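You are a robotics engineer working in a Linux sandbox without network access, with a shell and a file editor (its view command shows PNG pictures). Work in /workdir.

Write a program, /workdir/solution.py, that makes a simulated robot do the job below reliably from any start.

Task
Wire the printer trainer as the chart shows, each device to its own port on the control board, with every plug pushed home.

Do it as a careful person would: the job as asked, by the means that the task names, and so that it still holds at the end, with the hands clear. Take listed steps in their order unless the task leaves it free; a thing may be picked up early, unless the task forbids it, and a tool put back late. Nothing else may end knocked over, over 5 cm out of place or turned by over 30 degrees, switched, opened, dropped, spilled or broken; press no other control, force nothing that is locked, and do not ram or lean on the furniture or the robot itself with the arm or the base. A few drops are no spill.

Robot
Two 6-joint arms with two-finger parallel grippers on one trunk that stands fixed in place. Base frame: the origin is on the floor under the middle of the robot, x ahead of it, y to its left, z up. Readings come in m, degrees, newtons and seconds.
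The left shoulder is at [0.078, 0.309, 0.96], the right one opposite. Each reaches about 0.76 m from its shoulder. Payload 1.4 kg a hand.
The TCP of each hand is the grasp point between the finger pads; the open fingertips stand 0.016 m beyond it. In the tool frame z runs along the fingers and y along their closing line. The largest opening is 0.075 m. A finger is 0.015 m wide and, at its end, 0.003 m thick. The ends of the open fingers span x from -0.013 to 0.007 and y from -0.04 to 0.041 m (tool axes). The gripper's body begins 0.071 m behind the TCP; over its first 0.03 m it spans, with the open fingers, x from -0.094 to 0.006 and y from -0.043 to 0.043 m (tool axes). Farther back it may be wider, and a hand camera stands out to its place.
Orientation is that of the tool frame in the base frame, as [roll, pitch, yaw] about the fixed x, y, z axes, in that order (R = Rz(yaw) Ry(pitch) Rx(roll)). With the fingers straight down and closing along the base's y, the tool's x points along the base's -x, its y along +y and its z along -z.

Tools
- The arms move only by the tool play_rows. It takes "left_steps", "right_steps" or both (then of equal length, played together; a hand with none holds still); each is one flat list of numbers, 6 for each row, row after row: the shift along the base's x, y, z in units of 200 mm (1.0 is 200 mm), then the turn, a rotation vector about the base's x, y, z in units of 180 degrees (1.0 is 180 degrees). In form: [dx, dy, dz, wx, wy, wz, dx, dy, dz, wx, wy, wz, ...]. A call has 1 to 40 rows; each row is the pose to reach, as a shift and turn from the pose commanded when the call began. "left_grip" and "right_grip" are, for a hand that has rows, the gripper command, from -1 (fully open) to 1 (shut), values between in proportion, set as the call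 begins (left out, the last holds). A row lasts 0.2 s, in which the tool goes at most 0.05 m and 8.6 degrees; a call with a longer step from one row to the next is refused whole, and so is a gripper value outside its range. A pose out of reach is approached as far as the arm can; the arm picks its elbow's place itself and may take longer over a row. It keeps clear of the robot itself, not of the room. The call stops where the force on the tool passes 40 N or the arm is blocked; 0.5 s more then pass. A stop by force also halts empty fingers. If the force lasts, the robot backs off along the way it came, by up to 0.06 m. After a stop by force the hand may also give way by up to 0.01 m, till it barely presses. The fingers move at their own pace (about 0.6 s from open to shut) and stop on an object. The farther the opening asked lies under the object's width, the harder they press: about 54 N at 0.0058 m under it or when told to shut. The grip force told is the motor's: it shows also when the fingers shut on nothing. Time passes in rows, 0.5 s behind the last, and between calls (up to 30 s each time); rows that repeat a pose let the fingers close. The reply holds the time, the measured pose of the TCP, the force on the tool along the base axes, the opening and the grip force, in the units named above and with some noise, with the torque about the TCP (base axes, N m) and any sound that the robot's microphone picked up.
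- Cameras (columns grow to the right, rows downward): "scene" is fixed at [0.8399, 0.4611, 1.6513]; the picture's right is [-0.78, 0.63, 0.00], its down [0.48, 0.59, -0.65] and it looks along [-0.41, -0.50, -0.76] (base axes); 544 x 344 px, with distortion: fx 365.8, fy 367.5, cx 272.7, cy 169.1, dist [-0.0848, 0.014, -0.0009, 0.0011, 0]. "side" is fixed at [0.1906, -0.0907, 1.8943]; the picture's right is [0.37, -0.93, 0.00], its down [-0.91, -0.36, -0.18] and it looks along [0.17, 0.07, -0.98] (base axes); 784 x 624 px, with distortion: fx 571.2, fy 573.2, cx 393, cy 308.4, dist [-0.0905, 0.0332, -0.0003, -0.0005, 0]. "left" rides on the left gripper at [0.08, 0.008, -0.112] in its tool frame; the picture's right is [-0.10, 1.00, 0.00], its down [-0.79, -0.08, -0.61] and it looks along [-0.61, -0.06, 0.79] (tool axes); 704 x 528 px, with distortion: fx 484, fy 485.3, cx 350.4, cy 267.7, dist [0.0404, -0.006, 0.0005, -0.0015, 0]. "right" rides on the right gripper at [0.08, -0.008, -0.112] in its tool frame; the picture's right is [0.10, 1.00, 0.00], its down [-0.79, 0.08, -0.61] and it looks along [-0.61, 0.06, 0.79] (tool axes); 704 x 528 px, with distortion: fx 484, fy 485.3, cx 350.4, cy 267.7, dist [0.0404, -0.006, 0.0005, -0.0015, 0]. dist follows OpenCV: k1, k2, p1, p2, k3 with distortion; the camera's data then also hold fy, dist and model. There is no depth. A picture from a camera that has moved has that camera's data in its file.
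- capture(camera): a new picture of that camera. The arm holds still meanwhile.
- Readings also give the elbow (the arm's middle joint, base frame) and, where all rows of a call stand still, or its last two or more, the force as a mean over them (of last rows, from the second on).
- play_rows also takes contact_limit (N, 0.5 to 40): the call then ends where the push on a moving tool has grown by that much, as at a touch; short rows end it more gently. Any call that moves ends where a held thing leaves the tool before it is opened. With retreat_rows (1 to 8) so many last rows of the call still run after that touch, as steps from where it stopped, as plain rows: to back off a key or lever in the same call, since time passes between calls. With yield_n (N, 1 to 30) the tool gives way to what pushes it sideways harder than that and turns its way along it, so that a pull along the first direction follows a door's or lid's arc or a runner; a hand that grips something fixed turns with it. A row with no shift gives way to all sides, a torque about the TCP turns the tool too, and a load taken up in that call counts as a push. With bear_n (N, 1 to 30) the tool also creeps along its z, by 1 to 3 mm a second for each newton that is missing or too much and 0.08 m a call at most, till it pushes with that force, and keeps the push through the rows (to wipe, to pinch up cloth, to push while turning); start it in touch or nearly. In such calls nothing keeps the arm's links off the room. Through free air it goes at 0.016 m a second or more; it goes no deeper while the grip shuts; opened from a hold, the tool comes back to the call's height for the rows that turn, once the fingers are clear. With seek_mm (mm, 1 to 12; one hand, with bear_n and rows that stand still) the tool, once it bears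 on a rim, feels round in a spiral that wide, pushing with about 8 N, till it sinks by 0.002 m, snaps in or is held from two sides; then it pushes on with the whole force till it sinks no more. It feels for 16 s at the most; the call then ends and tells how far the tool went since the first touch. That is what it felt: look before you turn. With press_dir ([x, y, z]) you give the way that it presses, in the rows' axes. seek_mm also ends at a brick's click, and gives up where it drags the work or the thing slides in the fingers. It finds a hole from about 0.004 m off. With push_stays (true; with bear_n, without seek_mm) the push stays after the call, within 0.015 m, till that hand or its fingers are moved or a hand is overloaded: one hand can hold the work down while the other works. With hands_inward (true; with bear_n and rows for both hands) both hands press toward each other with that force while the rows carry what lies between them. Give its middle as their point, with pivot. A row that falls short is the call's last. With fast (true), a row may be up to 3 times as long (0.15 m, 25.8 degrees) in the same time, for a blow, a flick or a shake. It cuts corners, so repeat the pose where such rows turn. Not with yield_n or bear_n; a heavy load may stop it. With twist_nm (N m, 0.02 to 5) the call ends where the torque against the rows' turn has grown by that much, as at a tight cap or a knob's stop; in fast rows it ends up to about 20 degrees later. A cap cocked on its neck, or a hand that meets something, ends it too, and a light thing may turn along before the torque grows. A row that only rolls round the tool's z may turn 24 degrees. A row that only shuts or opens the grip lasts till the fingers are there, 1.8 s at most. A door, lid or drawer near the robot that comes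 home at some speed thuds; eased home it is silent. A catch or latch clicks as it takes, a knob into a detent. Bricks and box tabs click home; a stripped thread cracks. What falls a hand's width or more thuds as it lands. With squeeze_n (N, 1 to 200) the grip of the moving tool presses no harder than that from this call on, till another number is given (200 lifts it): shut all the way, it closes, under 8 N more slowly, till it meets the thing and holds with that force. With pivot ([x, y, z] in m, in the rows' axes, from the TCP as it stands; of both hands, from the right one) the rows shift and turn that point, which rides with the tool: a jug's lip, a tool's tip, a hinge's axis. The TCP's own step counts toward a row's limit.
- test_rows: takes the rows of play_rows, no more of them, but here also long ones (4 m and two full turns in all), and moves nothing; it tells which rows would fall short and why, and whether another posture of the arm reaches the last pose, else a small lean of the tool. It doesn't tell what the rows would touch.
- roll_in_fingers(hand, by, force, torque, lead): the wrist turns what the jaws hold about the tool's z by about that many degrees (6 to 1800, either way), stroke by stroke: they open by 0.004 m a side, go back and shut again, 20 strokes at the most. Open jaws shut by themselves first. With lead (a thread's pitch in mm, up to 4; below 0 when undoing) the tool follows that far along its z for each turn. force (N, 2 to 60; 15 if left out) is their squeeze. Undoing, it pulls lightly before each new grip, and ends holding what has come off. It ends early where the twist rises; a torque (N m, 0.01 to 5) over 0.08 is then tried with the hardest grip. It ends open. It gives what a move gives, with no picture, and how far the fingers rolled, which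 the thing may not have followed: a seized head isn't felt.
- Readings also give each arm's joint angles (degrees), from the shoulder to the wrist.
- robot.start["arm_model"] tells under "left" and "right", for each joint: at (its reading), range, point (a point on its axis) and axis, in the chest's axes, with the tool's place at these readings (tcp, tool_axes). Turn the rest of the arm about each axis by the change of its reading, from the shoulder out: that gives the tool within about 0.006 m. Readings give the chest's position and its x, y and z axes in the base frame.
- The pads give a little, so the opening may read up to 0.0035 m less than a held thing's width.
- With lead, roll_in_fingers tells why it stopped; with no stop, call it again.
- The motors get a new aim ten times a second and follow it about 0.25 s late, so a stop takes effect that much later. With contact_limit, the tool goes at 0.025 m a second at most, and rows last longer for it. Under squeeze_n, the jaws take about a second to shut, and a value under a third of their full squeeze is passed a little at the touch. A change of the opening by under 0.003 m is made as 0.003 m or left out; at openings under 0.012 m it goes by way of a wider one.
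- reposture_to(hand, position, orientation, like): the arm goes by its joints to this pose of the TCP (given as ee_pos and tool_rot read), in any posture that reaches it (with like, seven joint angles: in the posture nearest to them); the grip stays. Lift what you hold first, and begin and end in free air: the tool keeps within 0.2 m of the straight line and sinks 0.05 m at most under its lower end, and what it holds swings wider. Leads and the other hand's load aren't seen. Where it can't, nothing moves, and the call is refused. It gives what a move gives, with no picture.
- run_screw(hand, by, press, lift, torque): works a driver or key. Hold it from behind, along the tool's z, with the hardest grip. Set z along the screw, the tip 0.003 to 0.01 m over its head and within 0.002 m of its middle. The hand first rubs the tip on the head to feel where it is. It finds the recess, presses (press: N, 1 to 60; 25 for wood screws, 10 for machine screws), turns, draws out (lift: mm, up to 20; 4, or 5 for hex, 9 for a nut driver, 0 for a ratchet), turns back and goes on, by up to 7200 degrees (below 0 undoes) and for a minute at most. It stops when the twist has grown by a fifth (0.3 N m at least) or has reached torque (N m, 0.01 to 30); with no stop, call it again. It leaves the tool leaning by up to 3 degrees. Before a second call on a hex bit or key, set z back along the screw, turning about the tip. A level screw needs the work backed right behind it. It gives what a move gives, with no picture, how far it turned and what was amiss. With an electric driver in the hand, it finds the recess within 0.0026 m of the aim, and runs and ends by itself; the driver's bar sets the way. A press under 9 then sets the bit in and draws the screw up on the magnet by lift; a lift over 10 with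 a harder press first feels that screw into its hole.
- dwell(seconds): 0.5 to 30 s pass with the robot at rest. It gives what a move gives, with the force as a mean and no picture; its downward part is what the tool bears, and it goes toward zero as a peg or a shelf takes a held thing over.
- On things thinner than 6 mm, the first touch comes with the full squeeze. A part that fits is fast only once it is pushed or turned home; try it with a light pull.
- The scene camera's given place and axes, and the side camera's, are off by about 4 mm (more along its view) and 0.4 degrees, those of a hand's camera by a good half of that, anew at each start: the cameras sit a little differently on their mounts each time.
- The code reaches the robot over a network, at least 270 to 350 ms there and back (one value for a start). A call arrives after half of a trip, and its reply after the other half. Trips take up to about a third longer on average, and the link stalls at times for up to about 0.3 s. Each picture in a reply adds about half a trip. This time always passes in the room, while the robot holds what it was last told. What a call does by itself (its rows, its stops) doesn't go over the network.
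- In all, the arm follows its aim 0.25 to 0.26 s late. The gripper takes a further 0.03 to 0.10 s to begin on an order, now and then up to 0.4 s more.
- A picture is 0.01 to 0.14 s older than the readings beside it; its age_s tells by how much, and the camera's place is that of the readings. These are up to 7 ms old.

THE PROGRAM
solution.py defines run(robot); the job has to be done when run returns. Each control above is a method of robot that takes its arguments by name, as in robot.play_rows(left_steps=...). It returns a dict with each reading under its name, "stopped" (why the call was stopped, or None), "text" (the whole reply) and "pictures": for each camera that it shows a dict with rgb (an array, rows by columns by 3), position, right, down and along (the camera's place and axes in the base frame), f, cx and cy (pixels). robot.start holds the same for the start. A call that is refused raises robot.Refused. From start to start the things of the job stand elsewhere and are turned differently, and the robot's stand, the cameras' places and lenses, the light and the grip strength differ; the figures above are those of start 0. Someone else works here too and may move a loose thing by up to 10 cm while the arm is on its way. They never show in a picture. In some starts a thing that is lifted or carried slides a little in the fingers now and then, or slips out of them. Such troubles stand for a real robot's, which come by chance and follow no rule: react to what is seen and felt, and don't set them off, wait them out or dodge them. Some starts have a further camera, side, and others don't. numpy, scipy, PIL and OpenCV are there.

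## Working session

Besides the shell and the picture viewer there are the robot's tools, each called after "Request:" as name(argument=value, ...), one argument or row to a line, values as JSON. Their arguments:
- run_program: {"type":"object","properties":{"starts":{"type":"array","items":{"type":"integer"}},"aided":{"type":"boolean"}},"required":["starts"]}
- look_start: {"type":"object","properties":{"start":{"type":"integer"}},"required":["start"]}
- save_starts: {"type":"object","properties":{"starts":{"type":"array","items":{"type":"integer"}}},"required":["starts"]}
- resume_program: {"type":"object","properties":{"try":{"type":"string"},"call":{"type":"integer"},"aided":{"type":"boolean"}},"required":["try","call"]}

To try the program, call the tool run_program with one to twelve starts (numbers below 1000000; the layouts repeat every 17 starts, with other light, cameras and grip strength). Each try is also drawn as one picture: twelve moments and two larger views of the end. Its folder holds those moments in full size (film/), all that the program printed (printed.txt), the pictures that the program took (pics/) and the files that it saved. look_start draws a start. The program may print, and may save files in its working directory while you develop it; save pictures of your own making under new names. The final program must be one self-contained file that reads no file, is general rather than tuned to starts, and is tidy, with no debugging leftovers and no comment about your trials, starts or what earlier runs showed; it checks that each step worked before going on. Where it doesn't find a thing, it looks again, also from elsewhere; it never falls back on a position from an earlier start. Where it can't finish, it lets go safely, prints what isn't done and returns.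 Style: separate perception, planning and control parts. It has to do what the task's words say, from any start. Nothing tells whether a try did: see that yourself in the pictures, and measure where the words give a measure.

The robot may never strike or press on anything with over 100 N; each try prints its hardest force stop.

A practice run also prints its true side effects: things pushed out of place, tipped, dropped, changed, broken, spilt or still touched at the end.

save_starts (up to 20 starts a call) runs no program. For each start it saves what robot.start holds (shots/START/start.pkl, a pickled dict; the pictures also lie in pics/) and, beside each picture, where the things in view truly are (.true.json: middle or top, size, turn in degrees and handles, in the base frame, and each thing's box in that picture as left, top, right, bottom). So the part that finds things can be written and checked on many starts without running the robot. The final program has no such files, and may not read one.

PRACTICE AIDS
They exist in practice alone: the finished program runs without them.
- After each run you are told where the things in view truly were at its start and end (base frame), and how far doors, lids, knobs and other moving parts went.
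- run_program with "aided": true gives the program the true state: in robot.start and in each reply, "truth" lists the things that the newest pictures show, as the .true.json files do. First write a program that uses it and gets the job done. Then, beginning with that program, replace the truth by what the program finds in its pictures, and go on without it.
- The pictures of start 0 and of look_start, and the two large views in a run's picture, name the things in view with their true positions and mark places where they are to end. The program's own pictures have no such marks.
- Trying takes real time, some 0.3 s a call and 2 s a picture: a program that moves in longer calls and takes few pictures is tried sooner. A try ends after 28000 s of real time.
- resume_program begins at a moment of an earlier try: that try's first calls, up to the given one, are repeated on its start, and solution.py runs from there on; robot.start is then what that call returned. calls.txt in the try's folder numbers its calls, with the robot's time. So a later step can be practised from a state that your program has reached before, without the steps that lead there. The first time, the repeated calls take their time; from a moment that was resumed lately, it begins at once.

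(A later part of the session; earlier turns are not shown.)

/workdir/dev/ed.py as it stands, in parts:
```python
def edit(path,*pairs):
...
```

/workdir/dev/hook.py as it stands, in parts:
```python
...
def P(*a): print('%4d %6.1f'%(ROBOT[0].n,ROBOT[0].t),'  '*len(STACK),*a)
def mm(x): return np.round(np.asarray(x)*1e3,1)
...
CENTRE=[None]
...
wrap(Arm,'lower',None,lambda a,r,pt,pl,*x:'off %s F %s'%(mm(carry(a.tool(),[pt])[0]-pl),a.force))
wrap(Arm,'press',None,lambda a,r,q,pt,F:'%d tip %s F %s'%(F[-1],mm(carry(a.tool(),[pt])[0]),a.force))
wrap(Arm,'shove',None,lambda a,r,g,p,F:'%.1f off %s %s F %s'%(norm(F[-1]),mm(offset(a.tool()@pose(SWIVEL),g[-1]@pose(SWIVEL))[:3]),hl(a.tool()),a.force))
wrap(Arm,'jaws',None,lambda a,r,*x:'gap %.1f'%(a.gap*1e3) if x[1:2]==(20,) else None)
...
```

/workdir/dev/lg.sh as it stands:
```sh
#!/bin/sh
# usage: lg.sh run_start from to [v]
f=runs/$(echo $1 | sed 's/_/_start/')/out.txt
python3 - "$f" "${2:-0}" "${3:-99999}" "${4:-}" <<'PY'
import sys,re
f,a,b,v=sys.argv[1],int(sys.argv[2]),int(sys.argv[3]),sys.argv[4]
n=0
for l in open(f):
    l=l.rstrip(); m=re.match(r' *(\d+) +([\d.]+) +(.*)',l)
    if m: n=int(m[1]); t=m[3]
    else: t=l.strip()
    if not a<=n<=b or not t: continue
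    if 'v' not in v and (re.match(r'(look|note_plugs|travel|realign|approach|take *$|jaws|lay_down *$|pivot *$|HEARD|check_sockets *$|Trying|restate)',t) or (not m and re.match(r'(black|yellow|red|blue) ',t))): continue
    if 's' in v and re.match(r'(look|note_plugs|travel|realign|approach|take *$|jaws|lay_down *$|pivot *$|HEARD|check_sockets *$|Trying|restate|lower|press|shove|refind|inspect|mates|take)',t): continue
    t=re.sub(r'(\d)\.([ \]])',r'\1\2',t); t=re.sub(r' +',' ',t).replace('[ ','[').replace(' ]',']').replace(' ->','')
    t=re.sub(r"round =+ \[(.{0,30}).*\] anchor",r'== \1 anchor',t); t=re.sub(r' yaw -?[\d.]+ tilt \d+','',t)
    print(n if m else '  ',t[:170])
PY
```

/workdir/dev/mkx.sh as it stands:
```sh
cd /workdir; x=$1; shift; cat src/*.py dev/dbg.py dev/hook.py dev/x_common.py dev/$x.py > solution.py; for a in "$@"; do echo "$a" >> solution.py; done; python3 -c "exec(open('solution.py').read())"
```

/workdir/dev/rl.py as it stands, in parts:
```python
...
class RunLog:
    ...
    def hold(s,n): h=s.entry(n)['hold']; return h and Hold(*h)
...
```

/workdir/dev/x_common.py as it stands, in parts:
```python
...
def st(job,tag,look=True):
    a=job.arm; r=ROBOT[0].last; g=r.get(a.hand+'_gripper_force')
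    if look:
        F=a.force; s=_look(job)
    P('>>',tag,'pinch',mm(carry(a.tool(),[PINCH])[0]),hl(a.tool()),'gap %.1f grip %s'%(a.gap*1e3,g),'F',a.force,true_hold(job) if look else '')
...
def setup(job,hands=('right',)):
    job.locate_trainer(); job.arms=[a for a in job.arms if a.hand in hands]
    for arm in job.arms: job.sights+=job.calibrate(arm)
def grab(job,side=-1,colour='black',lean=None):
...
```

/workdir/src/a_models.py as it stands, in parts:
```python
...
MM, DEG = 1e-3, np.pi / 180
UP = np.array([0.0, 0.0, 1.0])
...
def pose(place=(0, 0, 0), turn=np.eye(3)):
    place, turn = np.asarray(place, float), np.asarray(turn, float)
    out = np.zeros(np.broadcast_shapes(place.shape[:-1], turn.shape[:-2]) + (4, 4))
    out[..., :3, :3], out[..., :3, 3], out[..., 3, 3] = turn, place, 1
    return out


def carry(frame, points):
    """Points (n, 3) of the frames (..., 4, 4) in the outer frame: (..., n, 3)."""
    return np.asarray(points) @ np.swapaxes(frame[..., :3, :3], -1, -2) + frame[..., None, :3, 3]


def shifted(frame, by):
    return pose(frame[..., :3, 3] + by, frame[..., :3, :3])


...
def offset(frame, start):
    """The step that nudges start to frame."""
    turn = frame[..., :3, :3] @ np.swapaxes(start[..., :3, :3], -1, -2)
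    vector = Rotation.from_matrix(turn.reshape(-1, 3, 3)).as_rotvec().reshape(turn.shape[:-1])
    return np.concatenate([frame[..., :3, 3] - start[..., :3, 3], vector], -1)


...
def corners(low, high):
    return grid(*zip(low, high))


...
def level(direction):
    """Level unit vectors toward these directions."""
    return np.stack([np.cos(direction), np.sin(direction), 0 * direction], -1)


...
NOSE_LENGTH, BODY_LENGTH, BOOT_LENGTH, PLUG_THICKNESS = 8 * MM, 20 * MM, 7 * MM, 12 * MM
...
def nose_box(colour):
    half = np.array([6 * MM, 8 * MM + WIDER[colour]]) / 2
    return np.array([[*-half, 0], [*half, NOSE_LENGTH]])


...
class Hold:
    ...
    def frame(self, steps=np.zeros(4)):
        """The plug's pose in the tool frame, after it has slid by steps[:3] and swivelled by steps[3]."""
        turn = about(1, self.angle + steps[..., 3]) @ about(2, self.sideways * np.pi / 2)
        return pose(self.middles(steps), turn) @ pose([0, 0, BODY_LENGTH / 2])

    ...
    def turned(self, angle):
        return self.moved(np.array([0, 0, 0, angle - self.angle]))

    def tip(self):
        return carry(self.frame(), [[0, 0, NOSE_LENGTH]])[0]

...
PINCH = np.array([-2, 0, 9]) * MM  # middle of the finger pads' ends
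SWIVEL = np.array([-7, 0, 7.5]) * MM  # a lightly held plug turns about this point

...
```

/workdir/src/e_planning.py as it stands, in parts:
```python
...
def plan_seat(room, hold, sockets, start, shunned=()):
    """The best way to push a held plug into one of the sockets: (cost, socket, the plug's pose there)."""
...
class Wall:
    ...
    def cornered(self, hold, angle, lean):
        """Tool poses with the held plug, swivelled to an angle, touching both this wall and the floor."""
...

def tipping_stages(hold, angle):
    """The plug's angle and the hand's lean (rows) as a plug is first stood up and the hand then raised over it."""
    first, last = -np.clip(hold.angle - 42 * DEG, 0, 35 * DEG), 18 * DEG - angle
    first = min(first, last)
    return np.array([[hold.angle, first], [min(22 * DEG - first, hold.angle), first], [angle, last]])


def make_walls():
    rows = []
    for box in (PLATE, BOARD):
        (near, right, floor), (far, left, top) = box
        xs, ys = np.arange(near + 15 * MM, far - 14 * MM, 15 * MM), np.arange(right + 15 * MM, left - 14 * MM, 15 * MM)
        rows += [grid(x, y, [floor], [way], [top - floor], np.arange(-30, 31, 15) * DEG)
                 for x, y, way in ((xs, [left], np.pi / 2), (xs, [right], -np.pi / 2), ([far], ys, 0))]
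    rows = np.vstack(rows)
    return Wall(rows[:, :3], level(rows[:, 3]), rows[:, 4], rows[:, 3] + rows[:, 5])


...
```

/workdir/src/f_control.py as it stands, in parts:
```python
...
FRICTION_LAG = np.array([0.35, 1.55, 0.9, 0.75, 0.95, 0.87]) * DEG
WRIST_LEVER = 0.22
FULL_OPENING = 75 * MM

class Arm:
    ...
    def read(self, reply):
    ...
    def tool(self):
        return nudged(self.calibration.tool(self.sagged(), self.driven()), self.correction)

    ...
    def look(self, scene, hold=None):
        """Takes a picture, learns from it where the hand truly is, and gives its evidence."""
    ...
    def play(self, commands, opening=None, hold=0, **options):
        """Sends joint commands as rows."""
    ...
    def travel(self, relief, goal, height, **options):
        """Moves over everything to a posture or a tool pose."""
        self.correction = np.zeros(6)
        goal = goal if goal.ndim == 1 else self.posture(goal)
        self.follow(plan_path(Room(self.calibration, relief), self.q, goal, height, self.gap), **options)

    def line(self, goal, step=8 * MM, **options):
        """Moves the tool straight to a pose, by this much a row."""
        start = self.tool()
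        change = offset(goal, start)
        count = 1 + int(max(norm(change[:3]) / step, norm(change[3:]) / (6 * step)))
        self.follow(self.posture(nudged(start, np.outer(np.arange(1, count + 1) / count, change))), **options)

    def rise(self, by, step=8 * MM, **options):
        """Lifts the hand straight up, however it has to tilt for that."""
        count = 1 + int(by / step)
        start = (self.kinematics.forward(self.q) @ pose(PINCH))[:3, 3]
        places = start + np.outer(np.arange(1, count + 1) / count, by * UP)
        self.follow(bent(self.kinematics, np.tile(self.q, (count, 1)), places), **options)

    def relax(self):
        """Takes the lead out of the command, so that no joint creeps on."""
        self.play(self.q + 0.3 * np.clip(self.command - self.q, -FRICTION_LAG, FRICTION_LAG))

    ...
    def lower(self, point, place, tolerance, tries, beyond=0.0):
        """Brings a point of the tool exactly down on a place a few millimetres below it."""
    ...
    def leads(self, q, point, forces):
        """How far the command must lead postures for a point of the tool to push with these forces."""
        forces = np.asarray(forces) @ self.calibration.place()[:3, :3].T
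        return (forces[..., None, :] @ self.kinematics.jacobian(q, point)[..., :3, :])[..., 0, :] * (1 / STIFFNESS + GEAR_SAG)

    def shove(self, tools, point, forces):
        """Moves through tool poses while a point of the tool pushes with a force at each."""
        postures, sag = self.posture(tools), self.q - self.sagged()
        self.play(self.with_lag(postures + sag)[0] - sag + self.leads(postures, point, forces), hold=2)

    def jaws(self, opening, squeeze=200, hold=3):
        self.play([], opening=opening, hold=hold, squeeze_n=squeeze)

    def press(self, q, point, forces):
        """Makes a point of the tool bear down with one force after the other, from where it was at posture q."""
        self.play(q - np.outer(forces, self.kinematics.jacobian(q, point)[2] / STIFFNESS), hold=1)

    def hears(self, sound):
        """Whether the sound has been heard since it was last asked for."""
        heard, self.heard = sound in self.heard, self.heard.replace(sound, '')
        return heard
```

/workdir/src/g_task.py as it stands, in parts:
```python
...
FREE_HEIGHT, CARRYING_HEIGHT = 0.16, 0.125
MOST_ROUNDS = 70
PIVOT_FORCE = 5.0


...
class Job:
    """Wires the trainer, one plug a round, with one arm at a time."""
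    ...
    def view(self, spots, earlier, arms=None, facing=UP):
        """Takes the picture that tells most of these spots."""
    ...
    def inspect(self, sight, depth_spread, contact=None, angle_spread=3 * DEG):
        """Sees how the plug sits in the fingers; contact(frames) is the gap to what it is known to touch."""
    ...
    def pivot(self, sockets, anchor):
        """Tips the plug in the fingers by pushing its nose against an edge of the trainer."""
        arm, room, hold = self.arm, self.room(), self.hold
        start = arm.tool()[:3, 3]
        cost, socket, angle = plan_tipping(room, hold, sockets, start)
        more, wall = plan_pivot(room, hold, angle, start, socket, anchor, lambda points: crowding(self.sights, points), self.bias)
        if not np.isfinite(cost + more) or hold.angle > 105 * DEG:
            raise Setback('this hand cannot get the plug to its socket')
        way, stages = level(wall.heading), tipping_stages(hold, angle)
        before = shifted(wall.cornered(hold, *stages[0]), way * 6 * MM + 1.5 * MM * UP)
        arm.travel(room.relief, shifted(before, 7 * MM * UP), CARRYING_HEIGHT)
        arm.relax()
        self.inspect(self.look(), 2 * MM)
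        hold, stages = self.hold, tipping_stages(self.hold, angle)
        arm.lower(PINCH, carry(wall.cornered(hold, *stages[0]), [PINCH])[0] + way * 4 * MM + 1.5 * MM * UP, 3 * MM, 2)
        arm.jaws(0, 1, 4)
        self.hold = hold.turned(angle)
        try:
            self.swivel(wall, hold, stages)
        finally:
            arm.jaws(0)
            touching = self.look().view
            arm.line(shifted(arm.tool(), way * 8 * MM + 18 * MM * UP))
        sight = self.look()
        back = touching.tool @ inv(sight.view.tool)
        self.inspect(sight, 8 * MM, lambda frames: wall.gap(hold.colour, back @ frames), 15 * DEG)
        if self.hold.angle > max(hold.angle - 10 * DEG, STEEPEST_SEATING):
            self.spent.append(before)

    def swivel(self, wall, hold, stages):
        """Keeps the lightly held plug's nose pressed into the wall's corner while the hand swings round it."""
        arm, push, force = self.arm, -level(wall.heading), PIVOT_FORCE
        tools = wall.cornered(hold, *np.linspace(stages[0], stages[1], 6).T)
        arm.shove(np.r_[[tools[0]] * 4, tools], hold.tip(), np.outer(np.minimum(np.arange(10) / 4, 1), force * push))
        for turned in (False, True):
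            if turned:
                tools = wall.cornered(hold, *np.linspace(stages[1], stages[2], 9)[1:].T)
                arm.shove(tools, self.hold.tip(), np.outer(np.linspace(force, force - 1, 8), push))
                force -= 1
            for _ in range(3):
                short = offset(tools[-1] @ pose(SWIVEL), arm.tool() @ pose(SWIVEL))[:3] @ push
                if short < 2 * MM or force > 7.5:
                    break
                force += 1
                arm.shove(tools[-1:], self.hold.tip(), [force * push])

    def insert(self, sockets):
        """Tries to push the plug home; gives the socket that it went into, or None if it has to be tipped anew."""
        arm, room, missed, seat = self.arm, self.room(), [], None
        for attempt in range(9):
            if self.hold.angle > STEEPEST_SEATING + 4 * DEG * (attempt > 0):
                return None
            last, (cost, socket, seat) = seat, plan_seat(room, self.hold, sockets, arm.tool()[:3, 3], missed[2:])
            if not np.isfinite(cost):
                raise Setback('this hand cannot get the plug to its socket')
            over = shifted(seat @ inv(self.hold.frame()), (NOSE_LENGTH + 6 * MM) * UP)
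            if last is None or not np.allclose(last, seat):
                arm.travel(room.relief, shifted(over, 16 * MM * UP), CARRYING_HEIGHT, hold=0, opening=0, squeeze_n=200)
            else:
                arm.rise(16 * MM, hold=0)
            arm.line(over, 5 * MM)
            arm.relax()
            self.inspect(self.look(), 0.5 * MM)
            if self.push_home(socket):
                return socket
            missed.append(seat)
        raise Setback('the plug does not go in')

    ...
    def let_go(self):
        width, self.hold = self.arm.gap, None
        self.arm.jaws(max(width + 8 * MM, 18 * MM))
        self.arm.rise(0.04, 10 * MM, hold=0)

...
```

```bash
cd /workdir; cat > /tmp/e.py <<'E'
exec(open('/workdir/dev/ed.py').read())
edit('src/a_models.py',"SWIVEL = np.array([-7, 0, 7.5]) * MM","SWIVEL = np.array([-8, 0, 7]) * MM")
edit('src/e_planning.py',
("def tipping_stages(hold, angle):","def make_walls"),
'''def tipping_stages(hold, angle):
    """The plug's angle and the hand's lean (rows) as a plug is first stood up and the hand then raised over it."""
    last = 24 * DEG - angle
    first = min(-np.clip(hold.angle - 42 * DEG, 0, 35 * DEG), last)
    return np.array([[hold.angle, first], [min(28 * DEG - first, hold.angle), first], [angle, last]])


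''')
edit('src/f_control.py',
("    def press(self, q, point, forces):","    def hears"),
'''    def press(self, q, point, forces):
        """Makes a point of the tool push with one force after the other, from where it was at posture q."""
        self.play(q + self.leads(q, point, forces) + np.eye(6)[1] * self.lag[1, 1], hold=1)

''')
edit('src/g_task.py',
"PIVOT_FORCE = 5.0\n","",
("        try:\n            self.swivel","        if self.hold.angle > max(hold.angle"),
'''        try:
            self.swivel(wall, hold, stages)
        finally:
            arm.jaws(0)
        arm.press(arm.q, self.hold.tip(), np.outer([0, 1, 2, 3, 3], -UP))
        touching = self.look().view
        arm.play(arm.q)
        arm.line(shifted(arm.tool(), way * 8 * MM + 18 * MM * UP))
        sight, nose = self.look(), corners(*nose_box(hold.colour))
        back = touching.tool @ inv(sight.view.tool)
        self.inspect(sight, 8 * MM, lambda frames: carry(back @ frames, nose)[..., 2].min(1) - wall.foot[2], 12 * DEG)
''',
("        arm, push, force = self.arm, -level(wall.heading), PIVOT_FORCE","    def insert(self"),
'''        arm, push, force = self.arm, -level(wall.heading), 1.8
        steps = [np.linspace(stages[0], stages[1], 4)] + np.array_split(np.linspace(stages[1], stages[2], 10)[1:], 3)
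        for step, tolerance in zip(steps, np.array([3.5, 5, 5, 1.8]) * MM):
            tools = wall.cornered(hold, *step.T)
            for _ in range(5):
                arm.shove(tools, hold.turned(step[-1, 0]).tip(), force * push)
                short = offset(tools[-1] @ pose(SWIVEL), arm.tool() @ pose(SWIVEL))[:3] @ push
                tools, force = tools[-1:], np.clip(force + np.clip(WRIST_RATE * short, -2, 0.8), 0.5, 6.5)
                if short < tolerance:
                    break

''')
edit('src/f_control.py',"WRIST_LEVER = 0.22\n","WRIST_LEVER, WRIST_RATE = 0.22, 190.0  # m from the fingertips; N / m there\n",
"def shove(self, tools, point, forces):","def shove(self, tools, point, force):","pushes with a force at each","pushes with a force","self.leads(postures, point, forces)","self.leads(postures, point, force)")
edit('dev/hook.py',"norm(F[-1]),mm(offset","norm(F),mm(offset","'%d tip %s F %s'%(F[-1],","'%d tip %s F %s'%(-F[-1][2],")
E
python3 /tmp/e.py
cat > dev/x2.py <<'E'
def tipst(job,tag,socket):
    a=job.arm; job.look(); T=a.tool(); tip=carry(T,[job.hold.tip()])[0]-socket.mouth
    c=[(np.array(t['centre'])-CENTRE[0]-socket.mouth,t) for t in ROBOT[0].truth if 'plug' in t['name']]
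    c,t=min(c,key=lambda c:norm(c[0]))
    P('>>',tag,'tip',mm(tip),'true centre',mm(c),'tilt',t['tilt'],'yaw',t['yaw'],'F',a.force)
def wig(N,ax,ay,cycles=1):
    t=np.arange(1,6*cycles+1)*np.pi/3
    return np.r_[[[0,0,-N]],np.c_[ax*np.cos(t),ay*np.sin(t)/.866,-N+0*t],[[0,0,-N]]]
def work(job):
    setup(job); arm=job.arms[0]
    sockets=grab(job); st(job,'taken')
    job.pivot(sockets,None); st(job,'pivoted')
    if job.hold.angle>38*DEG: job.pivot(sockets,None); st(job,'pivoted')
    room=job.room(); cost,socket,seat=plan_seat(room,job.hold,sockets,arm.tool()[:3,3])
    over=shifted(seat@inv(job.hold.frame()),(NOSE_LENGTH+5*MM)*UP); hold=job.hold
    arm.travel(room.relief,shifted(over,16*MM*UP),CARRYING_HEIGHT,hold=0)
    for d in ((0,0),(0,1.3),(0,-1.3),(0,2.6),(0,-2.6),(2,0),(-2,0)):
      try:
        d=np.r_[d,0]*MM
        arm.line(shifted(over,d),5*MM); arm.relax(); job.hold=hold; job.inspect(job.look(),.5*MM); tip=job.hold.tip()
        arm.lower(tip,socket.mouth+d,.4*MM,5,.2*DEG); q=arm.q; tipst(job,'%s low'%mm(d),socket); zs=[]
        for N,ax,ay,c in ((3,1.2,1.8,1),(3,1.6,2.5,1),(3,2,3.2,1),(9,3,4,2)):
            arm.press(q,tip,wig(N,ax,ay,c)); zs.append(mm(carry(arm.tool(),[tip])[0]-socket.mouth).tolist())
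        P('>>',zs); tipst(job,'end',socket)
        if 'snap' in arm.heard: break
        arm.play(arm.q); arm.rise(20*MM)
      except Setback: arm.rise(25*MM)
    job.let_go()
Job.work=work
E
sh dev/mkx.sh x2
```

```text
(no output)
```

Request:
run_program(
  starts=[0,1,4,8,10],
  aided=true,
)

```text
start 0: the program ran to its end; ended at 322 s after 159 calls; force stops 0; side effects: none; picture: runs/024_start0/film.png
truly, at the start (base frame, m): black lead middle [0.337, 0.077, 0.743]; black plug middle [0.322, -0.02, 0.746], turned -177.0 degrees; black plug middle [0.362, -0.018, 0.746], turned -177.0 degrees; black lead middle [0.347, -0.504, 0.743]; black plug middle [0.368, -0.407, 0.746], turned -23.0 degrees; black plug middle [0.405, -0.423, 0.746], turned -23.0 degrees; black lead middle [0.469, 0.168, 0.743]; black plug middle [0.435, 0.076, 0.746], turned 171.0 degrees; black plug middle [0.474, 0.069, 0.746], turned 171.0 degrees; black lead middle [0.491, -0.567, 0.744]; black plug middle [0.472, -0.47, 0.746], turned 0.0 degrees; black plug middle [0.512, -0.47, 0.746], turned 0.0 degrees; yellow lead middle [0.568, 0.162, 0.743]; yellow plug middle [0.515, 0.079, 0.746], turned 159.0 degrees; yellow plug middle [0.552, 0.065, 0.746], turned 159.0 degrees; blue lead middle [0.535, -0.504, 0.743]
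truly, at the end (base frame, m): black lead middle [0.337, 0.077, 0.743]; black plug middle [0.322, -0.02, 0.746], turned -177.0 degrees; black plug middle [0.362, -0.018, 0.746], turned -177.0 degrees; black lead middle [0.347, -0.504, 0.743]; black plug middle [0.368, -0.407, 0.746], turned -23.0 degrees; black plug middle [0.405, -0.423, 0.746], turned -23.0 degrees; black lead middle [0.469, 0.168, 0.743]; black plug middle [0.435, 0.076, 0.746], turned 171.0 degrees; black plug middle [0.474, 0.069, 0.746], turned 171.0 degrees; black lead middle [0.519, -0.247, 0.767]; black plug middle [0.562, -0.319, 0.764], turned -166.0 degrees; black plug middle [0.552, -0.343, 0.761], turned -153.0 degrees; yellow lead middle [0.568, 0.162, 0.743]; yellow plug middle [0.515, 0.079, 0.746], turned 159.0 degrees; yellow plug middle [0.552, 0.065, 0.746], turned 159.0 degrees; blue lead middle [0.535, -0.504, 0.743]

start 1: the program ran to its end; ended at 308 s after 161 calls; force stops 0; side effects: none; picture: runs/024_start1/film.png
truly, at the start (base frame, m): black lead middle [0.338, 0.299, 0.743]; black plug middle [0.32, 0.202, 0.746], turned -179.0 degrees; black plug middle [0.36, 0.203, 0.746], turned -179.0 degrees; black lead middle [0.392, -0.315, 0.744]; black plug middle [0.334, -0.232, 0.746], turned 24.0 degrees; black plug middle [0.371, -0.22, 0.746], turned 25.0 degrees; black lead middle [0.475, 0.341, 0.743]; black plug middle [0.439, 0.249, 0.746], turned 171.0 degrees; black plug middle [0.479, 0.243, 0.746], turned 171.0 degrees; black lead middle [0.461, -0.313, 0.744]; black plug middle [0.465, -0.214, 0.746], turned -13.0 degrees; black plug middle [0.504, -0.223, 0.746], turned -14.0 degrees; yellow lead middle [0.545, 0.345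, 0.743]; yellow plug middle [0.518, 0.251, 0.746], turned 176.0 degrees; yellow plug middle [0.558, 0.248, 0.746], turned 176.0 degrees; blue lead middle [0.543, -0.365, 0.743]
truly, at the end (base frame, m): black lead middle [0.338, 0.299, 0.743]; black plug middle [0.32, 0.202, 0.746], turned -179.0 degrees; black plug middle [0.36, 0.203, 0.746], turned -179.0 degrees; black lead middle [0.484, -0.208, 0.753]; black plug middle [0.395, -0.241, 0.746], turned 100.0 degrees; black plug middle [0.387, -0.224, 0.749], turned 103.0 degrees; black lead middle [0.475, 0.341, 0.743]; black plug middle [0.439, 0.249, 0.746], turned 171.0 degrees; black plug middle [0.479, 0.243, 0.746], turned 171.0 degrees; black lead middle [0.568, -0.129, 0.777]; black plug middle [0.468, -0.201, 0.752], turned 120.0 degrees; black plug middle [0.504, -0.09, 0.766], turned 115.0 degrees; yellow lead middle [0.545, 0.345, 0.743]; yellow plug middle [0.518, 0.251, 0.746], turned 176.0 degrees; yellow plug middle [0.558, 0.248, 0.746], turned 176.0 degrees; blue lead middle [0.543, -0.365, 0.743]

start 4: the program ran to its end; ended at 313 s after 162 calls; force stops 0; side effects: none; picture: runs/024_start4/film.png
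truly, at the start (base frame, m): black lead middle [0.287, 0.069, 0.743]; black plug middle [0.297, -0.029, 0.746], turned -162.0 degrees; black plug middle [0.336, -0.016, 0.746], turned -162.0 degrees; black lead middle [0.404, -0.57, 0.743]; black plug middle [0.345, -0.491, 0.746], turned 25.0 degrees; black plug middle [0.381, -0.474, 0.746], turned 25.0 degrees; black lead middle [0.36, 0.148, 0.743]; black plug middle [0.367, 0.05, 0.746], turned -164.0 degrees; black plug middle [0.406, 0.06, 0.746], turned -164.0 degrees; black lead middle [0.472, -0.567, 0.743]; black plug middle [0.435, -0.475, 0.746], turned 10.0 degrees; black plug middle [0.474, -0.468, 0.746], turned 10.0 degrees; yellow lead middle [0.454, 0.145, 0.743]; yellow plug middle [0.471, 0.048, 0.746], turned -158.0 degrees; yellow plug middle [0.508, 0.063, 0.746], turned -158.0 degrees; blue lead middle [0.557, -0.557, 0.743]
truly, at the end (base frame, m): black lead middle [0.287, 0.069, 0.743]; black plug middle [0.297, -0.029, 0.746], turned -162.0 degrees; black plug middle [0.336, -0.016, 0.746], turned -162.0 degrees; black lead middle [0.404, -0.57, 0.743]; black plug middle [0.345, -0.491, 0.746], turned 25.0 degrees; black plug middle [0.381, -0.474, 0.746], turned 25.0 degrees; black lead middle [0.36, 0.148, 0.743]; black plug middle [0.367, 0.05, 0.746], turned -164.0 degrees; black plug middle [0.406, 0.06, 0.746], turned -164.0 degrees; black lead middle [0.464, -0.309, 0.771]; black plug middle [0.514, -0.376, 0.764], turned -164.0 degrees; black plug middle [0.506, -0.402, 0.76], turned -144.0 degrees; yellow lead middle [0.454, 0.145, 0.743]; yellow plug middle [0.471, 0.048, 0.746], turned -158.0 degrees; yellow plug middle [0.508, 0.063, 0.746], turned -158.0 degrees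; blue lead middle [0.557, -0.557, 0.743]

start 8: the program ran to its end; ended at 319 s after 159 calls; force stops 0; side effects: none; picture: runs/024_start8/film.png
truly, at the start (base frame, m): black lead middle [0.287, 0.216, 0.743]; black plug middle [0.267, 0.119, 0.746], turned -180.0 degrees; black plug middle [0.307, 0.119, 0.746], turned -180.0 degrees; black lead middle [0.229, -0.546, 0.743]; black plug middle [0.228, -0.447, 0.746], turned -11.0 degrees; black plug middle [0.267, -0.455, 0.746], turned -11.0 degrees; black lead middle [0.342, 0.125, 0.743]; black plug middle [0.316, 0.03, 0.746], turned 178.0 degrees; black plug middle [0.356, 0.029, 0.746], turned 178.0 degrees; black lead middle [0.428, -0.526, 0.743]; black plug middle [0.385, -0.437, 0.746], turned 14.0 degrees; black plug middle [0.424, -0.427, 0.746], turned 14.0 degrees; yellow lead middle [0.449, 0.139, 0.743]; yellow plug middle [0.398, 0.055, 0.746], turned 160.0 degrees; yellow plug middle [0.435, 0.041, 0.746], turned 160.0 degrees; blue lead middle [0.531, -0.566, 0.743]
truly, at the end (base frame, m): black lead middle [0.287, 0.216, 0.743]; black plug middle [0.267, 0.119, 0.746], turned -180.0 degrees; black plug middle [0.307, 0.119, 0.746], turned -180.0 degrees; black lead middle [0.229, -0.546, 0.743]; black plug middle [0.228, -0.447, 0.746], turned -11.0 degrees; black plug middle [0.267, -0.455, 0.746], turned -11.0 degrees; black lead middle [0.342, 0.125, 0.743]; black plug middle [0.316, 0.03, 0.746], turned 178.0 degrees; black plug middle [0.356, 0.029, 0.746], turned 178.0 degrees; black lead middle [0.472, -0.241, 0.787]; black plug middle [0.448, -0.328, 0.764], turned 149.0 degrees; black plug middle [0.429, -0.325, 0.762], turned 167.0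 degrees; yellow lead middle [0.449, 0.139, 0.743]; yellow plug middle [0.398, 0.055, 0.746], turned 160.0 degrees; yellow plug middle [0.435, 0.041, 0.746], turned 160.0 degrees; blue lead middle [0.531, -0.566, 0.743]

start 10: the program ran to its end; ended at 312 s after 162 calls; force stops 0; side effects: none; picture: runs/024_start10/film.png
truly, at the start (base frame, m): black lead middle [0.381, 0.106, 0.743]; black plug middle [0.347, 0.013, 0.746], turned 169.0 degrees; black plug middle [0.379, 0.009, 0.746], turned 169.0 degrees; black lead middle [0.318, -0.542, 0.743]; black plug middle [0.33, -0.444, 0.746], turned -18.0 degrees; black plug middle [0.368, -0.456, 0.746], turned -18.0 degrees; black lead middle [0.442, 0.086, 0.744]; black plug middle [0.438, -0.013, 0.746], turned -171.0 degrees; black plug middle [0.476, -0.006, 0.746], turned -170.0 degrees; black lead middle [0.449, -0.582, 0.743]; black plug middle [0.441, -0.484, 0.746], turned -7.0 degrees; black plug middle [0.481, -0.488, 0.746], turned -7.0 degrees; yellow lead middle [0.55, 0.106, 0.743]; yellow plug middle [0.517, 0.013, 0.746], turned 172.0 degrees; yellow plug middle [0.557, 0.007, 0.746], turned 172.0 degrees; blue lead middle [0.551, -0.568, 0.743]
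truly, at the end (base frame, m): black lead middle [0.381, 0.106, 0.743]; black plug middle [0.347, 0.013, 0.746], turned 169.0 degrees; black plug middle [0.379, 0.009, 0.746], turned 169.0 degrees; black lead middle [0.318, -0.542, 0.743]; black plug middle [0.33, -0.444, 0.746], turned -18.0 degrees; black plug middle [0.368, -0.456, 0.746], turned -18.0 degrees; black lead middle [0.442, 0.086, 0.744]; black plug middle [0.438, -0.013, 0.746], turned -171.0 degrees; black plug middle [0.476, -0.006, 0.746], turned -170.0 degrees; black lead middle [0.594, -0.301, 0.786]; black plug middle [0.56, -0.392, 0.78], turned 156.0 degrees; black plug middle [0.545, -0.379, 0.762], turned 163.0 degrees; yellow lead middle [0.55, 0.106, 0.743]; yellow plug middle [0.517, 0.013, 0.746], turned 172.0 degrees; yellow plug middle [0.557, 0.007, 0.746], turned 172.0 degrees; blue lead middle [0.551, -0.568, 0.743]
```

```bash
cd /workdir; for s in 0 1 4 8 10; do echo == $s; sh dev/lg.sh 024_$s 27 | grep -v "^[0-9]* \(press\|lower\)" | sed 's/ F \[.*//; s/true centre/T/; s/yaw.*//' | awk '/inspect/{n++; if(n>3) next} {print}' | cut -c1-130; done
```

```text
== 0
27 >> taken pinch [-33.6 -286.9 47.4] [-91 14 1] gap 16.0 grip None
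30 inspect hold [1.3 0.7 15.2] 66.4 q0.78 tip [-12.8 -207.5 7.8] gap 16.0 [err [1.1 -0.9 0.7]]
33 shove 1.8 off [-1.8 -5.5 2] [-91 -25 0]
34 shove 2.6 off [-1.3 -2.6 3.3] [-91 -24 0]
35 shove 3.1 off [0.4 8.5 4.8] [-90 -14 0]
36 shove 1.5 off [1.1 5.1 4.6] [-90 -6 0]
37 shove 0.5 off [2.1 0.9 4.2] [-90 1 0]
43 inspect hold [-9.6 0.8 22.7] 17.9 q0.70 tip [-11 -209.3 19.9] gap 16.0 [err [0.8 -1.4 -1.1]]
44 >> pivoted pinch [-11.9 -208.3 51] [-91 2 0] gap 16.0 grip None
48 inspect hold [-9.5 0.7 22.8] 17.9 q0.68 tip [26.2 -111.3 35.7] gap 16.0 [err [-0.1 2.8 -0.3]]
53 >> [0 0 0] low tip [3.6 0.6 1.8] T [3.1 -2 20.2] tilt 1 
57 >> [[3.1, 1.4, -1.0], [3.8, 1.6, -1.0], [3.8, 1.3, -1.1], [3.5, -1.3, -1.3]]
58 >> end tip [4.2 0.1 -1.1] T [4.1 -2 16.2] tilt 1 
70 >> [0 1.3 0] low tip [1.4 2.5 -1.6] T [1.1 0 17.2] tilt 2 
74 >> [[-0.3, 1.7, -2.4], [-0.3, 1.7, -2.7], [-0.9, 1.5, -3.2], [-0.9, 0.8, -5.3]]
75 >> end tip [-0 1.5 -5.5] T [0.1 -1 13.2] tilt 2 
85 >> [0 -1.3 0] low tip [1.8 -1.5 -1.5] T [3.1 -3 17.2] tilt 0 
89 >> [[1.3, -2.3, -0.8], [1.4, -2.2, -0.9], [1.3, -0.6, -1.1], [1.3, -3.1, -1.2]]
90 >> end tip [1.9 -1.7 -1.4] T [3.1 -4 17.2] tilt 1 
98 >> [0 2.6 0] low tip [1.3 2.8 0.3] T [2.1 1 18.2] tilt 2 
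102 >> [[-0.8, 1.0, -1.8], [-1.5, 1.6, -2.4], [-1.5, 0.8, -2.7], [-2.3, -0.1, -4.6]]
103 >> end tip [-0.9 1.5 -4.6] T [0.1 -1 13.2] tilt 1 
115 >> [0 -2.6 0] low tip [3.2 -2.3 2.1] T [3.1 -4 20.2] tilt 1 
119 >> [[4.4, -1.6, -1.4], [4.2, -1.4, -1.5], [3.7, -1.4, -1.5], [3.8, -3.3, -1.6]]
120 >> end tip [4.7 -2.6 -1.4] T [4.1 -5 17.2] tilt 1 
132 >> [2 0 0] low tip [2.7 -0.4 -1.7] T [3.1 -2 17.2] tilt 2 
136 >> [[1.3, -0.4, -1.6], [1.5, -0.2, -1.6], [1.3, -1.2, -1.4], [1.7, -2.5, -1.8]]
137 >> end tip [2.7 -0.6 -1.5] T [3.1 -2 17.2] tilt 2 
149 >> [-2 0 0] low tip [3.2 1 0.8] T [3.1 -2 19.2] tilt 2 
153 >> [[1.4, 0.4, -0.9], [1.7, 1.4, -0.7], [1.2, -0.8, -1.1], [1.1, -2.2, -1.1]]
154 >> end tip [2.5 0.6 -1.3] T [2.1 -2 17.2] tilt 2 
   Not done: no plug in port X, X MOTOR, port Y, Y MOTOR, port Z, Z MOTOR, port E, EXTRUDER, port STOP, END STOP, port FAN, FAN, p
159 end, cpu 12
== 1
27 >> taken pinch [-12.8 -236.7 41.7] [-103 15 -0] gap 16.0 grip None
30 inspect hold [1.1 1 14.2] 71.5 q0.65 tip [15 -207.2 12] gap 16.0 [err [-0 -0.2 0.4]]
34 shove 1.8 off [1.8 -5 3.5] [-91 -29 0]
35 shove 2.6 off [1.1 -4 -0.7] [-91 -29 0]
36 shove 3.4 off [2.7 -2 3.8] [-90 -29 0]
37 shove 3.8 off [-0.6 0.1 -3.2] [-90 -19 -0]
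38 shove 3.7 off [-0.8 2.3 -3.4] [-90 -8 -0]
39 shove 3.3 off [-0.9 1.8 -3.9] [-90 2 -0]
45 inspect hold [-9.6 1 15.5] 20.3 q0.72 tip [11.1 -209 15.8] gap 16.0 [err [0.3 -0.9 0.5]]
46 >> pivoted pinch [10.6 -208.6 39.5] [-90 2 -1] gap 16.0 grip None
50 inspect hold [-9.9 1.1 16] 22.4 q0.62 tip [25.3 -113.4 36.1] gap 16.0 [err [0.2 1.2 1.1]]
54 >> [0 0 0] low tip [-0.5 0.8 -0.1] T [0.1 0 17.2] tilt 1 
58 >> [[-0.3, -2.1, -1.8], [-0.7, -0.9, -2.0], [-0.3, -0.8, -2.5], [0.2, -1.8, -3.3]]
59 >> end tip [-0.3 1 -2.9] T [0.1 0 14.2] tilt 1 
69 >> [0 1.3 0] low tip [-0.6 3.5 0.7] T [0.1 2 18.2] tilt 1 
73 >> [[-1.8, 2.7, -0.7], [-0.4, -0.2, -0.7], [-1.0, 1.2, -0.6], [-0.8, 1.4, -1.1]]
74 >> end tip [-1.1 3.3 -0.5] T [-0.9 2 17.2] tilt 1 
86 >> [0 -1.3 0] low tip [-0.7 1.4 -0.3] T [0.1 0 17.2] tilt 1 
90 >> [[-1.5, 0.2, -2.1], [-0.9, -0.3, -2.2], [-1.0, -0.6, -2.2], [-0.5, -0.6, -4.1]]
91 >> end tip [-0.4 1.6 -3.4] T [0.1 0 13.2] tilt 1 
103 >> [0 2.6 0] low tip [0.7 5.8 3.2] T [1.1 4 20.2] tilt 1 
107 >> [[-0.8, 3.3, -1.0], [-1.1, 3.7, -1.1], [0.0, 2.2, -0.7], [-0.4, 3.2, -1.0]]
108 >> end tip [-0.5 5.4 -0.3] T [0.1 4 17.2] tilt 1 
120 >> [0 -2.6 0] low tip [-0.8 -0.3 1.3] T [-0.9 -1 18.2] tilt 1 
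124 >> [[-1.4, -0.9, -1.7], [-1.4, -0.9, -2.3], [-0.9, -1.9, -2.3], [-0.4, -0.5, -2.9]]
125 >> end tip [-0.2 1.6 -2.4] T [0.1 0 15.2] tilt 1 
136 >> [2 0 0] low tip [2.7 0.8 -0.4] T [3.1 -1 17.2] tilt 1 
140 >> [[2.7, -1.5, -1.0], [2.7, -1.4, -0.9], [3.2, -2.5, -0.9], [4.0, -2.7, -0.7]]
141 >> end tip [2.8 0.8 -0.5] T [3.1 -1 17.2] tilt 1 
151 >> [-2 0 0] low tip [-2.9 2.4 -0.7] T [-2.9 1 16.2] tilt 1 
155 >> [[-2.9, 0.4, -1.0], [-2.8, 0.3, -1.0], [-2.8, 0.5, -1.0], [-1.6, -0.4, -0.9]]
156 >> end tip [-2.8 2.5 -0.7] T [-1.9 1 16.2] tilt 1 
   Not done: no plug in port X, X MOTOR, port Y, Y MOTOR, port Z, Z MOTOR, port E, EXTRUDER, port STOP, END STOP, port FAN, FAN, p
161 end, cpu 13
== 4
27 >> taken pinch [-26.3 -240.2 39.5] [-80 16 -1] gap 15.8 grip None
30 inspect hold [2 0 14.1] 72.3 q0.52 tip [-51.7 -211 6] gap 15.8 [err [1.3 -2.3 0.2]]
34 shove 1.8 off [3.9 -4.8 5.4] [-90 -31 1]
35 shove 2.6 off [3.4 -3.6 3.8] [-91 -31 1]
36 shove 3.3 off [3.2 -2.2 2.9] [-91 -31 1]
37 shove 3.7 off [2.2 1.3 0.2] [-90 -19 1]
38 shove 3.5 off [2 4.1 0.6] [-90 -8 1]
39 shove 2.7 off [1.2 2.2 -0.1] [-91 3 1]
45 inspect hold [-9 0 19.3] 14.9 q0.79 tip [-44 -211.4 19.9] gap 15.8 [err [0.6 -1.8 -2]]
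46 >> pivoted pinch [-44.4 -210.4 47.7] [-91 3 1] gap 15.8 grip None
50 inspect hold [-9.2 0.1 19.4] 15.7 q0.71 tip [26.7 -112.2 38.4] gap 15.8 [err [0.5 3.1 -0.6]]
57 >> [0 0 0] low tip [-1.5 0.6 -0.6] T [-1 -2 18.2] tilt 1 
61 >> [[-0.7, 1.0, -2.4], [-0.8, -0.1, -2.4], [-0.7, 1.0, -2.4], [-0.9, 1.4, -2.2]]
62 >> end tip [-2 0.6 -2.1] T [-2 -2 16.2] tilt 2 
73 >> [0 1.3 0] low tip [-1.9 1.5 -2.1] T [-2 -1 16.2] tilt 1 
77 >> [[-0.9, -0.6, -2.4], [-0.4, 1.9, -2.4], [-0.4, 0.2, -2.2], [-0.2, 2.5, -1.7]]
78 >> end tip [-1.8 1.5 -2.2] T [-2 -1 16.2] tilt 1 
90 >> [0 -1.3 0] low tip [-1.8 0.6 -1.7] T [-2 -2 17.2] tilt 0 
94 >> [[-0.9, 0.6, -2.7], [-1.0, -0.5, -2.7], [-1.1, -0.4, -2.6], [-1.4, -1.4, -2.2]]
95 >> end tip [-2.1 0.2 -2.1] T [-2 -2 16.2] tilt 1 
104 >> [0 2.6 0] low tip [-1.2 3.3 0.3] T [-1 0 19.2] tilt 1 
108 >> [[-1.7, 2.9, -2.4], [-2.3, 1.0, -2.3], [-1.8, 3.1, -2.3], [-1.7, 2.0, -2.2]]
109 >> end tip [-2.4 3.3 -2.2] T [-2 1 16.2] tilt 2 
121 >> [0 -2.6 0] low tip [-1.9 -2.4 -0.6] T [-2 -5 18.2] tilt 0 
125 >> [[-1.9, -3.9, -2.5], [-1.7, -2.6, -2.7], [-1.7, -2.6, -2.4], [-1.4, -2.6, -2.2]]
126 >> end tip [-2.5 -2.6 -2.2] T [-2 -5 17.2] tilt 1 
138 >> [2 0 0] low tip [-0.1 0 -1.9] T [0 -3 17.2] tilt 1 
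142 >> [[0.7, 0.5, -2.5], [1.1, 0.9, -2.6], [1.0, -0.2, -2.5], [1.3, 0.7, -2.2]]
143 >> end tip [0 -0.1 -2.2] T [0 -3 17.2] tilt 1 
152 >> [-2 0 0] low tip [-2.1 0.6 0.8] T [-2 -2 19.2] tilt 1 
156 >> [[-2.7, -0.9, -2.3], [-2.2, 0.2, -2.3], [-2.6, -0.9, -2.3], [-2.2, -0.9, -1.9]]
157 >> end tip [-3.5 0.5 -2.2] T [-3 -2 16.2] tilt 1 
   Not done: no plug in port X, X MOTOR, port Y, Y MOTOR, port Z, Z MOTOR, port E, EXTRUDER, port STOP, END STOP, port FAN, FAN, p
162 end, cpu 13
== 8
27 >> taken pinch [11.9 -239.5 40.2] [-75 16 -0] gap 16.1 grip None
30 inspect hold [-0.3 0.2 14.7] 78.5 q0.46 tip [-62.5 -209.4 7.1] gap 16.1 [err [-2.4 -4.9 0]]
35 shove 1.8 off [1.3 -3.5 3.2] [-90 -36 0]
36 shove 2.5 off [1.4 -1.9 2.6] [-91 -35 1]
37 shove 2.8 off [1.9 4.5 2.9] [-89 -22 0]
38 shove 2.0 off [2.4 0.8 1.9] [-89 -11 0]
39 shove 1.8 off [1.3 -2.9 0.6] [-90 1 0]
40 shove 2.4 off [1.9 -1.7 0.6] [-90 2 0]
46 inspect hold [-9.1 0.6 18] 18.0 q0.73 tip [-55.3 -212.1 19.7] gap 16.1 [err [-1.5 -2.2 -2.4]]
47 >> pivoted pinch [-56.5 -211.3 46.1] [-90 2 1] gap 16.1 grip None
51 inspect hold [-8.9 0.4 18.2] 18.4 q0.63 tip [26.8 -113.2 36.5] gap 16.1 [err [-0.4 1.9 -0.5]]
57 >> [0 0 0] low tip [-1.3 -1 -1.3] T [-1 -3 17.2] tilt 1 
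61 >> [[-0.7, -1.1, -0.9], [-0.3, -0.1, -0.7], [-0.5, -1.4, -1.0], [-0.8, -1.6, -0.9]]
62 >> end tip [-1.2 -1.3 -1.1] T [0 -3 17.2] tilt 1 
74 >> [0 1.3 0] low tip [0.1 -1.1 0.4] T [1 -3 18.2] tilt 1 
78 >> [[0.3, 0.2, -1.2], [0.3, -0.1, -1.2], [-0.1, -1.2, -1.0], [0.4, -0.5, -1.1]]
79 >> end tip [-0.8 -1.5 -1.4] T [0 -3 17.2] tilt 1 
88 >> [0 -1.3 0] low tip [0.5 -2.3 0.8] T [1 -4 19.2] tilt 1 
92 >> [[-0.6, -0.6, -1.5], [-0.5, 0.5, -1.5], [-0.5, -1.3, -1.5], [-0.7, -2.6, -1.6]]
93 >> end tip [-0.8 -3 -1.5] T [0 -4 17.2] tilt 1 
103 >> [0 2.6 0] low tip [-0.4 2.4 0.2] T [0 1 19.2] tilt 2 
107 >> [[-1.8, 1.1, -2.2], [-1.7, 1.3, -2.4], [-1.3, 0.6, -2.4], [-0.7, 0.3, -3.3]]
108 >> end tip [-0.8 0.3 -3.5] T [0 -1 15.2] tilt 1 
117 >> [0 -2.6 0] low tip [0.6 -4 0.7] T [1 -5 19.2] tilt 0 
121 >> [[-0.5, -3.4, -1.3], [-0.1, -3.0, -1.4], [-0.1, -3.4, -1.3], [-0.3, -4.6, -1.0]]
122 >> end tip [-0.9 -4.5 -1.5] T [0 -5 17.2] tilt 0 
133 >> [2 0 0] low tip [1.2 -0.8 -1.2] T [2 -3 17.2] tilt 1 
137 >> [[1.3, 0.1, -1.0], [1.3, -1.1, -1.0], [1.8, 0.6, -1.0], [1.3, -2.2, -1.1]]
138 >> end tip [1.3 -1.3 -1.1] T [2 -3 17.2] tilt 1 
148 >> [-2 0 0] low tip [-1.5 -1 -0.1] T [-1 -3 18.2] tilt 1 
152 >> [[-1.8, -0.3, -1.0], [-2.2, -1.5, -1.1], [-2.1, -1.4, -1.1], [-2.2, 0.5, -1.4]]
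153 >> end tip [-2.1 -1 -1.5] T [-2 -3 17.2] tilt 1 
   Not done: no plug in port X, X MOTOR, port Y, Y MOTOR, port Z, Z MOTOR, port E, EXTRUDER, port STOP, END STOP, port FAN, FAN, p
159 end, cpu 11
== 10
27 >> taken pinch [-33.2 -251.3 38.6] [-97 15 -1] gap 16.0 grip None
30 inspect hold [2.3 0.8 12.6] 72.1 q0.55 tip [-90.7 -204.3 7.1] gap 16.0 [err [0.3 0.6 1.4]]
34 shove 1.8 off [-0.1 -6.8 4.3] [-91 -31 0]
35 shove 2.6 off [-0.6 -5.5 3.6] [-91 -31 0]
36 shove 3.4 off [-0.6 -1.5 3.2] [-90 -30 0]
37 shove 3.7 off [-0.1 2.2 2.1] [-90 -19 0]
38 shove 3.3 off [-0.5 3.7 2.1] [-90 -8 0]
39 shove 2.6 off [-0.8 2.5 1.5] [-90 2 -0]
45 inspect hold [-10.4 0.6 20.1] 14.9 q0.66 tip [-87.2 -210.8 20.6] gap 16.0 [err [-0.2 -2.1 -1.2]]
46 >> pivoted pinch [-87.8 -208.3 49.5] [-90 2 0] gap 16.0 grip None
50 inspect hold [-10.1 0.7 20.2] 14.3 q0.62 tip [24.4 -113.1 37.6] gap 16.0 [err [0.4 1.8 -0.4]]
57 >> [0 0 0] low tip [0.4 -0.8 -2.1] T [0.1 -3 17.2] tilt 1 
61 >> [[-0.0, -3.7, -1.9], [-0.4, -2.1, -2.2], [-0.6, -1.7, -2.1], [0.8, -2.1, -1.8]]
62 >> end tip [0.5 -1 -2.2] T [0.1 -3 17.2] tilt 1 
74 >> [0 1.3 0] low tip [-0 2 -1.4] T [0.1 -1 17.2] tilt 2 
78 >> [[-1.7, 2.6, -2.9], [-1.8, 1.3, -2.9], [-1.7, 1.1, -2.9], [-0.5, -0.9, -5.2]]
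79 >> end tip [0 1.9 -5.4] T [0.1 -1 13.2] tilt 2 
88 >> [0 -1.3 0] low tip [1.6 -1.4 0.5] T [1.1 -4 19.2] tilt 1 
92 >> [[0.1, -0.8, -1.8], [0.1, -0.4, -1.9], [-0.1, -0.7, -1.9], [0.4, -1.5, -2.1]]
93 >> end tip [0.4 -1.5 -2.2] T [0.1 -4 17.2] tilt 1 
102 >> [0 2.6 0] low tip [-0.1 3.6 -1.1] T [0.1 0 17.2] tilt 2 
106 >> [[-1.7, 1.2, -2.3], [-1.6, 2.4, -2.8], [-1.7, 2.4, -3.1], [-1.0, 1.9, -5.5]]
107 >> end tip [0.1 2.2 -5.4] T [0.1 -1 13.2] tilt 1 
119 >> [0 -2.6 0] low tip [0.3 -1.5 -2.4] T [0.1 -4 17.2] tilt 1 
123 >> [[0.2, -3.1, -2.0], [0.1, -2.9, -1.9], [0.4, -2.6, -1.9], [1.0, -3.1, -2.3]]
124 >> end tip [0.5 -1.7 -2.5] T [0.1 -4 17.2] tilt 1 
134 >> [2 0 0] low tip [3.2 1.3 -1.1] T [3.1 -2 17.2] tilt 1 
138 >> [[2.4, 1.6, -1.7], [1.9, 1.9, -1.9], [2.0, 2.7, -1.9], [2.4, 1.8, -2.3]]
139 >> end tip [2.9 1.3 -2.1] T [3.1 -2 17.2] tilt 2 
151 >> [-2 0 0] low tip [-1.9 0.5 -1] T [-1.9 -2 18.2] tilt 1 
155 >> [[-3.6, 0.5, -2.2], [-4.5, -1.7, -2.4], [-4.5, -0.7, -2.8], [-3.3, 0.1, -2.5]]
156 >> end tip [-2.6 0.7 -2.6] T [-2.9 -2 16.2] tilt 1 
   Not done: no plug in port X, X MOTOR, port Y, Y MOTOR, port Z, Z MOTOR, port E, EXTRUDER, port STOP, END STOP, port FAN, FAN, p
162 end, cpu 12
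```

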